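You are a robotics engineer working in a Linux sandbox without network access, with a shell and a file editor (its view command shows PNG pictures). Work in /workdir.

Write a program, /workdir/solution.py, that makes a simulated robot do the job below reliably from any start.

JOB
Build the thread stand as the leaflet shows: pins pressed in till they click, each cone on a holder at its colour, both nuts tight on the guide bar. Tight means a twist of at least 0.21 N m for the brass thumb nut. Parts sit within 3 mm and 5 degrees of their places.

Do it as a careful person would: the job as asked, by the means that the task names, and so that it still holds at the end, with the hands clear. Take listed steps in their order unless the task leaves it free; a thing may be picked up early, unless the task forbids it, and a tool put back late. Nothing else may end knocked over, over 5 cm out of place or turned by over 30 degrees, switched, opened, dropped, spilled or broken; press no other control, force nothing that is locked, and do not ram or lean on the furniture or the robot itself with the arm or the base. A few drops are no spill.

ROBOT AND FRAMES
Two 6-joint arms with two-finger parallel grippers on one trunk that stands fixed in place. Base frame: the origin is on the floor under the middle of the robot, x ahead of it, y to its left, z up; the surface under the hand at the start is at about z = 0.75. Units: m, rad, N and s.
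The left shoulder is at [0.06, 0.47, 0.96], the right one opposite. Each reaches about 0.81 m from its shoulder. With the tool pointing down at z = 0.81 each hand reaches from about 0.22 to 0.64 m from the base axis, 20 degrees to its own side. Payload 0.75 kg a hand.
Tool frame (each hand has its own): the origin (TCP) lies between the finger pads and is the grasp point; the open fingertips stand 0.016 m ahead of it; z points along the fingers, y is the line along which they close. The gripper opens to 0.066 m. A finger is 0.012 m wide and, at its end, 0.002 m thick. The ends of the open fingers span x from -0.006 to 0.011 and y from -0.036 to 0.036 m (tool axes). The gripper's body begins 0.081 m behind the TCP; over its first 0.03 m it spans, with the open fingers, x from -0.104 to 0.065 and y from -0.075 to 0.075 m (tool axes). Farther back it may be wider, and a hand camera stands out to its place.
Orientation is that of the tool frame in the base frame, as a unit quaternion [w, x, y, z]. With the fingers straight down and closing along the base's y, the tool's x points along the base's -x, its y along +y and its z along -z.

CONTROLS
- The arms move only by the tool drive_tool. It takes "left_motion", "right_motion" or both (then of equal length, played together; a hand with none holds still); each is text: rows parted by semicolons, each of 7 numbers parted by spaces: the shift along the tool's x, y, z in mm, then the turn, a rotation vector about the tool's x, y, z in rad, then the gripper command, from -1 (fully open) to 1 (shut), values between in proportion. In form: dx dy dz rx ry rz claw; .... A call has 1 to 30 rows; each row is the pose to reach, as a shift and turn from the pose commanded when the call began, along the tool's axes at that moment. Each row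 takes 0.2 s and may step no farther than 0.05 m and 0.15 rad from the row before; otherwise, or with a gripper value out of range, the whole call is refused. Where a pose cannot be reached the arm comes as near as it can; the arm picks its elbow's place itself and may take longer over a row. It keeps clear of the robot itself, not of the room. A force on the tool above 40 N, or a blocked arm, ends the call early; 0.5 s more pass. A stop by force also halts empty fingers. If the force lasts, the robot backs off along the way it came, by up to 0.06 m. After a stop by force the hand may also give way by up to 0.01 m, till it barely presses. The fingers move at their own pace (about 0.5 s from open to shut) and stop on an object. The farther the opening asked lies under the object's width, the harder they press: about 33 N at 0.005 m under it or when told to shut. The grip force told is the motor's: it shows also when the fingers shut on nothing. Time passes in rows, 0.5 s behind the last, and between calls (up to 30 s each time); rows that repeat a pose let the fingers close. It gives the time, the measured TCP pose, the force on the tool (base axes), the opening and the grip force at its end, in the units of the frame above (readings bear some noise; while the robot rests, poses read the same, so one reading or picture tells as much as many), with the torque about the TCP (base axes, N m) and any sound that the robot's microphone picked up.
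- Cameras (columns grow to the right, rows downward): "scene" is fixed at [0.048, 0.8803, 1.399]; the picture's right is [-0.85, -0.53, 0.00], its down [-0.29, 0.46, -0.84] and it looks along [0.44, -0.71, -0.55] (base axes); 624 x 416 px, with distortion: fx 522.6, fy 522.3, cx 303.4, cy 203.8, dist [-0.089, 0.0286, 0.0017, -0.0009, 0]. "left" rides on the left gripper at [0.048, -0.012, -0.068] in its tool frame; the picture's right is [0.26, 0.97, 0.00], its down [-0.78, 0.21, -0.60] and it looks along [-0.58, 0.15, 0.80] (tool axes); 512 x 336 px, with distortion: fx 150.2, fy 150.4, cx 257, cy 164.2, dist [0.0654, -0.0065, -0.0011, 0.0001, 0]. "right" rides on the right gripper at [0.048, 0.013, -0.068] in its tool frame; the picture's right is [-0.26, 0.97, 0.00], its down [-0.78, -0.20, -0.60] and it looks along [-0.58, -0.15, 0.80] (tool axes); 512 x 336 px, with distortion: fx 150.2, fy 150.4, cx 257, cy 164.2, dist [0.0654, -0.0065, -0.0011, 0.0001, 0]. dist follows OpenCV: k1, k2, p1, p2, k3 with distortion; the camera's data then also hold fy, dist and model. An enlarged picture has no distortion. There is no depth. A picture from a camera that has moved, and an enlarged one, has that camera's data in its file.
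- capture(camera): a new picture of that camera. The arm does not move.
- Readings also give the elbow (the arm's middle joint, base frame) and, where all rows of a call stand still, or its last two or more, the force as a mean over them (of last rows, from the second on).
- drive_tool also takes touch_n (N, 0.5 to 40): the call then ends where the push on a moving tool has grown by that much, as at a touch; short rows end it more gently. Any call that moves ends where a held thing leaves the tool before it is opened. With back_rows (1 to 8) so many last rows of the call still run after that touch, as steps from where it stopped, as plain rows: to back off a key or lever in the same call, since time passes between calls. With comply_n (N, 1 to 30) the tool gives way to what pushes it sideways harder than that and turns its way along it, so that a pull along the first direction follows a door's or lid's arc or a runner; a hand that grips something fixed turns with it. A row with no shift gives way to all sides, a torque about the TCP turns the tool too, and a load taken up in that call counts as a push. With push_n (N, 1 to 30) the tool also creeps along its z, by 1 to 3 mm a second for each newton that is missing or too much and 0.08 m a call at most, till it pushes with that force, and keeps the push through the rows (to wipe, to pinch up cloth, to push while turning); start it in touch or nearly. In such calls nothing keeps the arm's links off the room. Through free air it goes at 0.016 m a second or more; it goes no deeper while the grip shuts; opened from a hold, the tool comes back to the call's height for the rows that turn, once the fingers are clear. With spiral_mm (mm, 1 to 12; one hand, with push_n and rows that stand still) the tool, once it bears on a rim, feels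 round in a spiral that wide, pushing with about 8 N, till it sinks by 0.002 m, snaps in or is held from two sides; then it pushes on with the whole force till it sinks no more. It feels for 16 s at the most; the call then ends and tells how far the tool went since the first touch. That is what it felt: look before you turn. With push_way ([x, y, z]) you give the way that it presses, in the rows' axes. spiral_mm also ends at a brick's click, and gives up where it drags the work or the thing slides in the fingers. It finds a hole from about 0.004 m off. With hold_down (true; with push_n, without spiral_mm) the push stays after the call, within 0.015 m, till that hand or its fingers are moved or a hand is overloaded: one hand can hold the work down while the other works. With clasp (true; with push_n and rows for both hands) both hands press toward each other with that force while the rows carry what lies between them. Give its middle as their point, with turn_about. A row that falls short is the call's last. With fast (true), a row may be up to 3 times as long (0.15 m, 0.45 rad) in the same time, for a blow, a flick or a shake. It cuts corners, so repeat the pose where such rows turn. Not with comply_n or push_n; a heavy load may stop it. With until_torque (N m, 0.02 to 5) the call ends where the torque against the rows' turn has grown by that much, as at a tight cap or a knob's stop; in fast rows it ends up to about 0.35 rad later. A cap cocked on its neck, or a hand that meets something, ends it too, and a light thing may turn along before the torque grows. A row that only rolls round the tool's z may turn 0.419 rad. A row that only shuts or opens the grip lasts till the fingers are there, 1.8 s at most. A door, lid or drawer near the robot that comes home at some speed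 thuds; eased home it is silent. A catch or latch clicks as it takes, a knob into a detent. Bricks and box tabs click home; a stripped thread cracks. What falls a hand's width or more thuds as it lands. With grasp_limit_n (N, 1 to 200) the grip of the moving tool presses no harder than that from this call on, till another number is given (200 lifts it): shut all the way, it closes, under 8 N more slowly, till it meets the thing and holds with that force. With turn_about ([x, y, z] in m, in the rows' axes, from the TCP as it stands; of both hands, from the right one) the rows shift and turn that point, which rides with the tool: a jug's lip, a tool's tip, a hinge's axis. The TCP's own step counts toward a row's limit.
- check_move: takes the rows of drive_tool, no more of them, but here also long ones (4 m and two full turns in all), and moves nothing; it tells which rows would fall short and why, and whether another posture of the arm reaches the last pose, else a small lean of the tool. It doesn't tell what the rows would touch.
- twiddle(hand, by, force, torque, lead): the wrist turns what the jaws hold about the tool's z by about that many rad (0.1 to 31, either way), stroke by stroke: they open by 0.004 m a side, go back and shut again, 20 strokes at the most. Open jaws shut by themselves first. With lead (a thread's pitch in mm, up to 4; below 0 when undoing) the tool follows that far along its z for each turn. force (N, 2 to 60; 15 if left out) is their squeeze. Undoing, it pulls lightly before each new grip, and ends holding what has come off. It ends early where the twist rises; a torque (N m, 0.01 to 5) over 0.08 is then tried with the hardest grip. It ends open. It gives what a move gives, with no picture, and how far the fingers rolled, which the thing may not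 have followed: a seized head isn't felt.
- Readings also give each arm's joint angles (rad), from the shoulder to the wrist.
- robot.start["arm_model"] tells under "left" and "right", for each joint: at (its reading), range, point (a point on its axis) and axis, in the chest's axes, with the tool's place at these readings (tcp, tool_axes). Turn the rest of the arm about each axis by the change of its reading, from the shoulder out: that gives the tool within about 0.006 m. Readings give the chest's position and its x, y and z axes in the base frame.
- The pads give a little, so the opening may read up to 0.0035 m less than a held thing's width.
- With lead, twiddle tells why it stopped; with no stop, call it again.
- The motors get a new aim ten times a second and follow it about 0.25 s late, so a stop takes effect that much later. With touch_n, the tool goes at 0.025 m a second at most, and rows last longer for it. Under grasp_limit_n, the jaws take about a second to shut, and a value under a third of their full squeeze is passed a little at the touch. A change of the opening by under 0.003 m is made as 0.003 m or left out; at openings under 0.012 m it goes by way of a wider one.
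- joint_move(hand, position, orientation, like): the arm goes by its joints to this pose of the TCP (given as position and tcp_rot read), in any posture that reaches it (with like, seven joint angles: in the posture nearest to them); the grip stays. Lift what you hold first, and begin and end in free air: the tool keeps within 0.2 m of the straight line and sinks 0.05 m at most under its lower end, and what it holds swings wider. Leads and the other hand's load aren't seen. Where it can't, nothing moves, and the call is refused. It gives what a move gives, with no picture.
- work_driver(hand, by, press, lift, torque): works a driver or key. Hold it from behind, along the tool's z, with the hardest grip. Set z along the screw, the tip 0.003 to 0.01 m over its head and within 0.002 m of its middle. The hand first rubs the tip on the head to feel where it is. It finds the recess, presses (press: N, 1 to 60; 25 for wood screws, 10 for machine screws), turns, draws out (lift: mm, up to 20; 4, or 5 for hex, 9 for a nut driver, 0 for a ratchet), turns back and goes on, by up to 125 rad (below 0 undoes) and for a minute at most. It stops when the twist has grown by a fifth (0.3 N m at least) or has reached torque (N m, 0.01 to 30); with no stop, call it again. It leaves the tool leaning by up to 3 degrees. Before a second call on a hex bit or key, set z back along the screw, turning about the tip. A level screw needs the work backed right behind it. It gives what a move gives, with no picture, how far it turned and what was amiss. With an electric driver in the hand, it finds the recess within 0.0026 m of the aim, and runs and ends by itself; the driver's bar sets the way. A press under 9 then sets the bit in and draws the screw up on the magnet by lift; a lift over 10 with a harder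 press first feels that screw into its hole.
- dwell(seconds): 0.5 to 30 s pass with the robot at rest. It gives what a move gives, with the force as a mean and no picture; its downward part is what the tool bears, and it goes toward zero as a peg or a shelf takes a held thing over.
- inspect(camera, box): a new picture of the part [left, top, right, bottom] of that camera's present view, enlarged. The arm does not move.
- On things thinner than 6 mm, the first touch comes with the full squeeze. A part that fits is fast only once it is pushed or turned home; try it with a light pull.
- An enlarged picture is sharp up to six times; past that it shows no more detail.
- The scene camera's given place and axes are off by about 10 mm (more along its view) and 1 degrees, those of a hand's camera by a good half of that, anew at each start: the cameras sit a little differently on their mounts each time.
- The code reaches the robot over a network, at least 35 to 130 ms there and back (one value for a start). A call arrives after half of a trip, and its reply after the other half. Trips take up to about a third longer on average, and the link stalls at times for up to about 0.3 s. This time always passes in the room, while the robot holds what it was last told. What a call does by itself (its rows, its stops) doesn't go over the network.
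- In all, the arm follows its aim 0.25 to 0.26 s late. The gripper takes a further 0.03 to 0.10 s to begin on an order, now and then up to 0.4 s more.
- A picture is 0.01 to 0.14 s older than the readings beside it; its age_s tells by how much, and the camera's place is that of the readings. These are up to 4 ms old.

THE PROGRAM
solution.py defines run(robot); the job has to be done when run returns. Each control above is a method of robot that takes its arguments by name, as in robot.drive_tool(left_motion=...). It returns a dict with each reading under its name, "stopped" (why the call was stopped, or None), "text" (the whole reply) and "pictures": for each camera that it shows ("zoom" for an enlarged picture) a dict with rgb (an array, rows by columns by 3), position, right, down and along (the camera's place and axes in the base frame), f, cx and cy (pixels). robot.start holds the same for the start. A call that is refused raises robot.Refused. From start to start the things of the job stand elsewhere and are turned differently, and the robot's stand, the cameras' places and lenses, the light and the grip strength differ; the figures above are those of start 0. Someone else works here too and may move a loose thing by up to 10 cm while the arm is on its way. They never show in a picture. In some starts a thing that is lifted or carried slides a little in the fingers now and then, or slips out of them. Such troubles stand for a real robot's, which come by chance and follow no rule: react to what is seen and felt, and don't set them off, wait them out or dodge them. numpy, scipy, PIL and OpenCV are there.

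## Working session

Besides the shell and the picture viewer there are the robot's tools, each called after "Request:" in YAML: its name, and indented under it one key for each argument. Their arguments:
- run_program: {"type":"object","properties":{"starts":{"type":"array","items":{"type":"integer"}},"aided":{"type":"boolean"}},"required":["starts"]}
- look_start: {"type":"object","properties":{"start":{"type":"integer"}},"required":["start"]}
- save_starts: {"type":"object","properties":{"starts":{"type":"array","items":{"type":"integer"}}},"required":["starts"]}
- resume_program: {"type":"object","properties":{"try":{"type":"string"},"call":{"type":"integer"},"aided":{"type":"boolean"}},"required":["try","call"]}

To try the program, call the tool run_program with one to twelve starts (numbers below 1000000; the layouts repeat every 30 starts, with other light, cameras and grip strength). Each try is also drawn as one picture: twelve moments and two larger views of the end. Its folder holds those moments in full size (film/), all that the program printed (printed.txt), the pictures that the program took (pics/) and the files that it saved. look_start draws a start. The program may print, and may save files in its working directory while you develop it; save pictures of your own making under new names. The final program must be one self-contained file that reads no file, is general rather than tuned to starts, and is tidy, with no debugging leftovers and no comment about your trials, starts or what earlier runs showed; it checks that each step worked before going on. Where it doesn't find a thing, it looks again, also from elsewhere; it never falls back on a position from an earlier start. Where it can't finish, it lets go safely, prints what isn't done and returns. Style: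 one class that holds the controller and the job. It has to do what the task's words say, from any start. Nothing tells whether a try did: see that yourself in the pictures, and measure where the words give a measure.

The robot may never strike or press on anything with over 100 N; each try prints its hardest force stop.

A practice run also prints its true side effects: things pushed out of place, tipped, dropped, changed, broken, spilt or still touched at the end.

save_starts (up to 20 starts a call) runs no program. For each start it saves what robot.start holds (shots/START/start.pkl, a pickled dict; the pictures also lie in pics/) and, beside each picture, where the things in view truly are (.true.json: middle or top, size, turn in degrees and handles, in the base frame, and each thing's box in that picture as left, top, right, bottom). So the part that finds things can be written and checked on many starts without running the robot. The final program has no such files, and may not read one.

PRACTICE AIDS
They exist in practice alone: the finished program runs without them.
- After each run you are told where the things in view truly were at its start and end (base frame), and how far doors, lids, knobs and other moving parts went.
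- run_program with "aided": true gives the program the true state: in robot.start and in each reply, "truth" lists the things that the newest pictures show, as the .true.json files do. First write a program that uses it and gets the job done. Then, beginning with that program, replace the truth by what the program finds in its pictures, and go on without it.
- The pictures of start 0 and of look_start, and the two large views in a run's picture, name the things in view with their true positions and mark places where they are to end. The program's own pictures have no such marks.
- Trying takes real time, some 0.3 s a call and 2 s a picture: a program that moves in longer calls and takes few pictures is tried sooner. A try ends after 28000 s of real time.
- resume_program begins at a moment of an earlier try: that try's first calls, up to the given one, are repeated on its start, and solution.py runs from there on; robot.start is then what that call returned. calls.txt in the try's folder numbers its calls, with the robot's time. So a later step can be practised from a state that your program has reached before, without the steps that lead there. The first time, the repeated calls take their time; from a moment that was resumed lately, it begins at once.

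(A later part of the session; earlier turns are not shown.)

View /workdir/v.png

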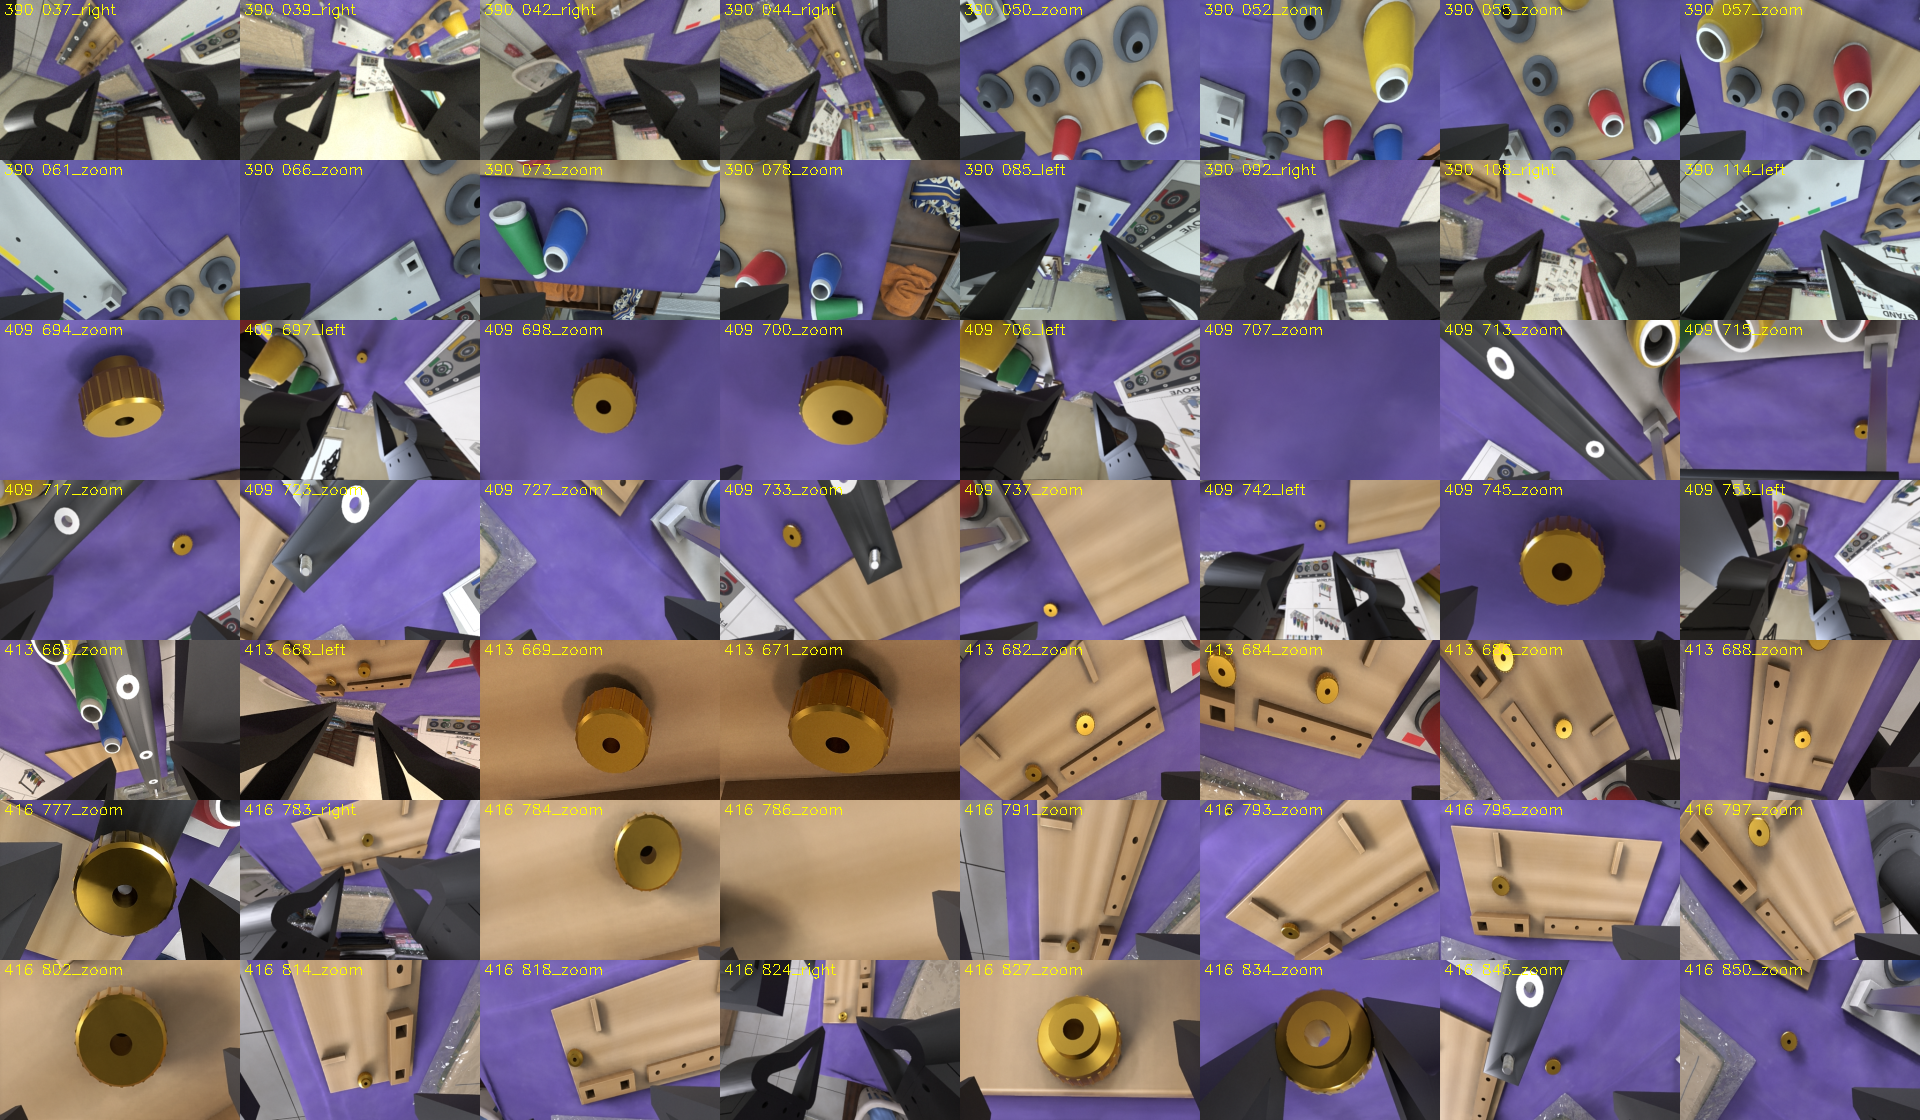

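```bash
cd /workdir && python3 - <<'E'
import cv2,glob,os,numpy as np
def row(d,c,a=-5,b=6,step=1):
    F=sorted(glob.glob(f'runs/{d}/pics/*.png'),key=lambda f:int(os.path.basename(f).split('_')[0])); k=[int(os.path.basename(f).split('_')[0]) for f in F].index(c)
    out=[]
    for f in [F[min(k+i,len(F)-1)] for i in (-4,-3,-2,-1,0,2,4,5)]:
        im=cv2.resize(cv2.imread(f),(210,140),interpolation=cv2.INTER_AREA); cv2.putText(im,d[-3:]+' '+os.path.basename(f)[:-4],(3,14),0,.5,(0,255,255),1); out.append(im)
    return np.hstack(out)
cv2.imwrite('v.png',np.vstack([row(*x) for x in [('083_start397',748),('083_start407',771),('083_start409',865),('083_start409',951),('084_start404',822),('084_start413',826),('084_start414',688),('084_start418',729),('084_start419',897)]]))
E
sed -n '/def review/,/^$/p' src/d0_survey.py; sed -n '668,690p' runs/084_start413/calls.txt | paste -sd' '; sed -n '698,714p' runs/083_start409/calls.txt | paste -sd' '; sed -n '800,815p' runs/084_start416/calls.txt | paste -sd' '
```

```text
    def review(self, view):
        """Makes sure that the loose holders and cones that a view should show are still there."""
        for part in self.parts:
            if part.kind not in ("holder", "cone") or part.seat is not None or part.pose is None or self.is_held(part):
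                continue
            spine = apply(part.pose, UP * SHAPES[part.kind].height * np.linspace(0.15, 0.75, 5)[:, None])
            near = np.linalg.norm(spine[2] - view.pose[:3, 3]) < 0.4
            shown = near and unhidden(view, spine, self.balls([part])).all()
            if shown and colour_at([view], "cloth", spine).mean() > 0.7:
                self.lose(part)
                raise Setback(f"a {part.kind} has been moved")
668 916.4 s drive_tool 669 916.5 s capture 670 916.6 s inspect 671 916.8 s inspect 672 918.1 s drive_tool 673 921.4 s drive_tool 674 921.5 s inspect 675 922.4 s drive_tool 676 924.2 s drive_tool 677 925.6 s drive_tool 678 927.3 s drive_tool 679 927.4 s capture 680 927.5 s inspect 681 930.0 s drive_tool 682 930.2 s inspect 683 931.7 s drive_tool 684 933.7 s drive_tool 685 939.0 s drive_tool 686 940.4 s drive_tool 687 943.7 s drive_tool 688 943.9 s inspect 689 944.8 s drive_tool 690 946.8 s drive_tool
698 1003.4 s drive_tool 699 1004.8 s drive_tool 700 1005.0 s inspect 701 1009.9 s drive_tool 702 1010.1 s capture 703 1010.2 s inspect 704 1010.5 s inspect 705 1011.8 s drive_tool 706 1012.7 s drive_tool 707 1015.9 s drive_tool 708 1016.1 s inspect 709 1019.4 s drive_tool 710 1019.5 s inspect 711 1022.9 s drive_tool 712 1023.0 s inspect 713 1024.0 s drive_tool 714 1025.4 s drive_tool
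800 1169.5 s drive_tool 801 1169.7 s capture 802 1169.8 s inspect 803 1171.4 s drive_tool 804 1171.5 s inspect 805 1173.5 s drive_tool 806 1174.3 s drive_tool 807 1175.8 s drive_tool 808 1177.2 s drive_tool 809 1177.4 s inspect 810 1182.7 s drive_tool 811 1182.8 s capture 812 1183.0 s inspect 813 1183.2 s inspect 814 1184.5 s drive_tool 815 1185.5 s drive_tool
```

View /workdir/v.png

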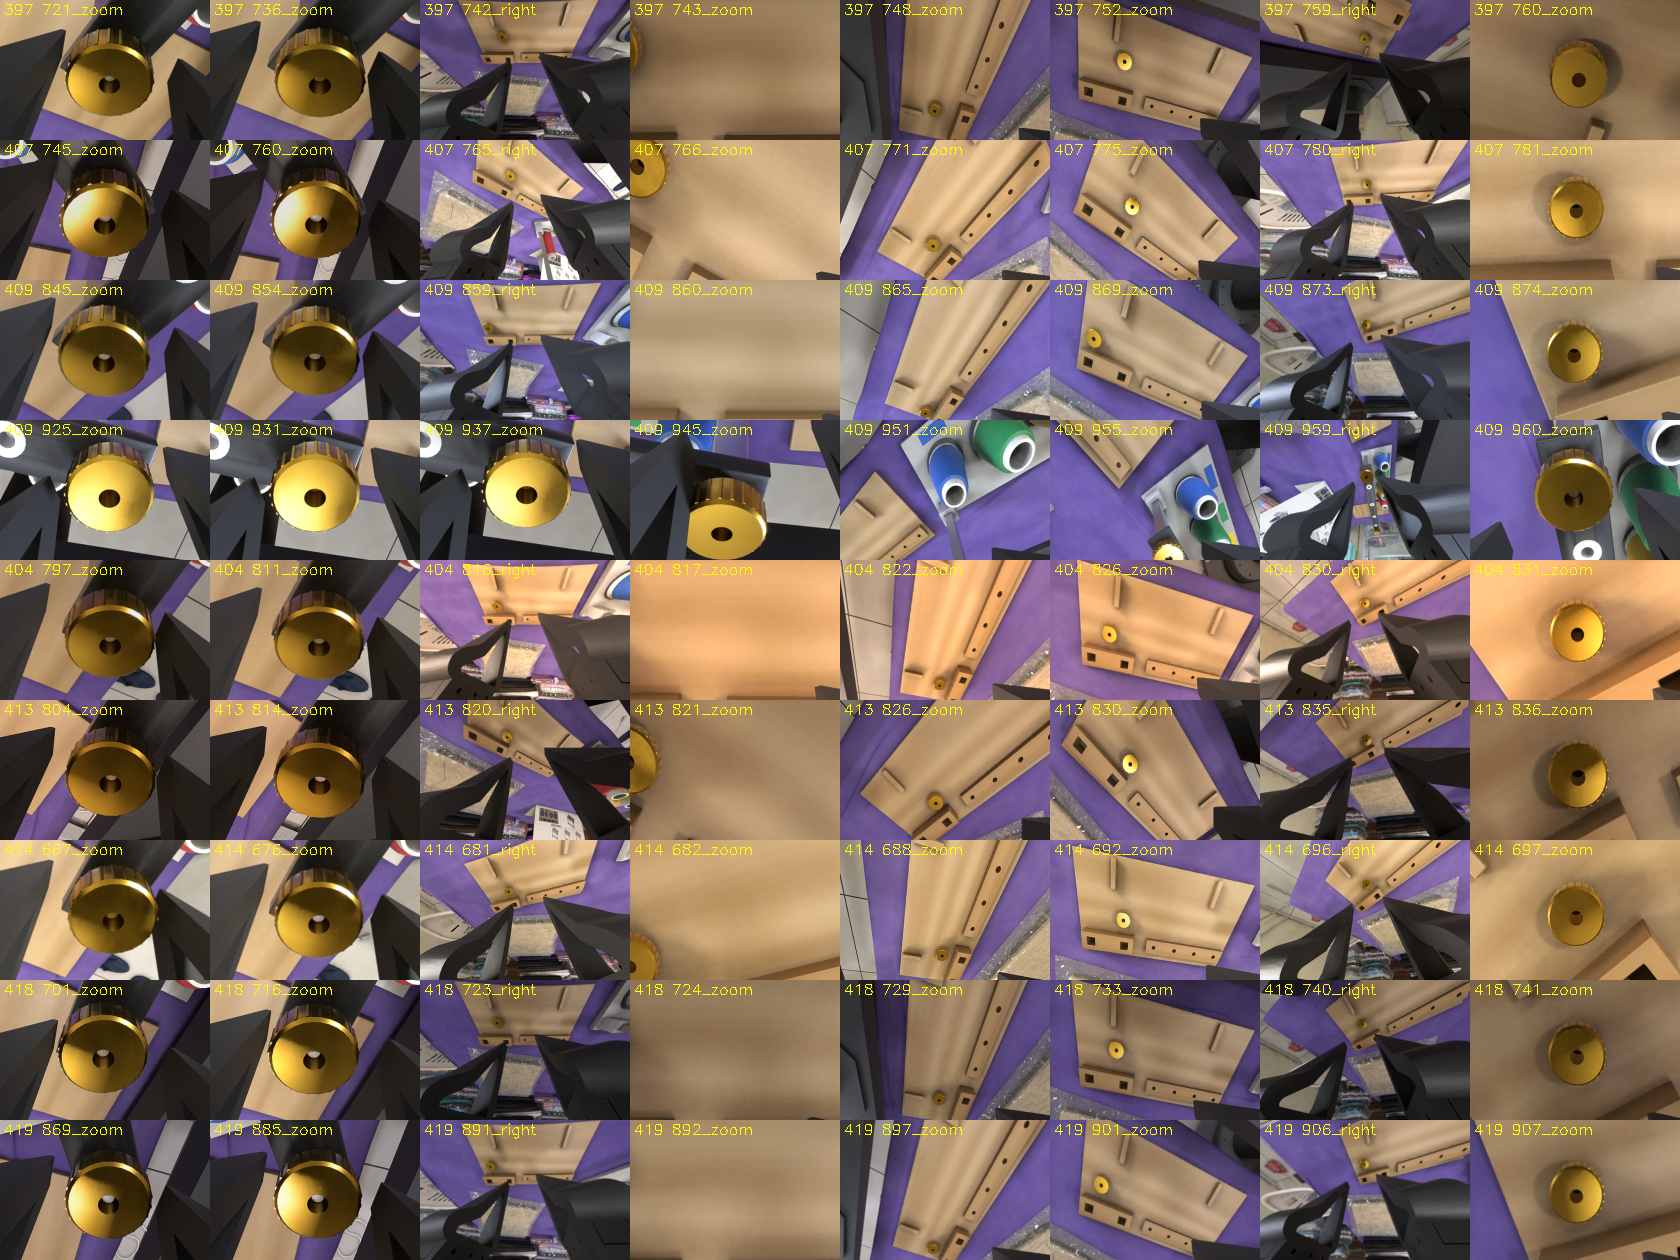

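```bash
cd /workdir && cmp solution.py runs/084_start404/solution.py && echo "same as tried"; grep -n '^class \|^import \|^from \|^def run' solution.py; grep -n -i 'trial\|debug\|earlier run\|start [0-9]\|truth\|todo\|pickle\|imwrite\|[^_.a-z]open(' solution.py; awk 'length>120' solution.py | wc -l
```

```text
same as tried
5:from contextlib import contextmanager, suppress
6:from itertools import product
7:from types import SimpleNamespace
9:import cv2
10:import numpy as np
11:from scipy import ndimage
12:from scipy.optimize import least_squares
13:from scipy.spatial.distance import cdist
14:from scipy.spatial.transform import Rotation
270:class Unfinished(Exception):
274:class Setback(Unfinished):
829:class ThreadStandBuilder:
2376:def run(robot):
0
```

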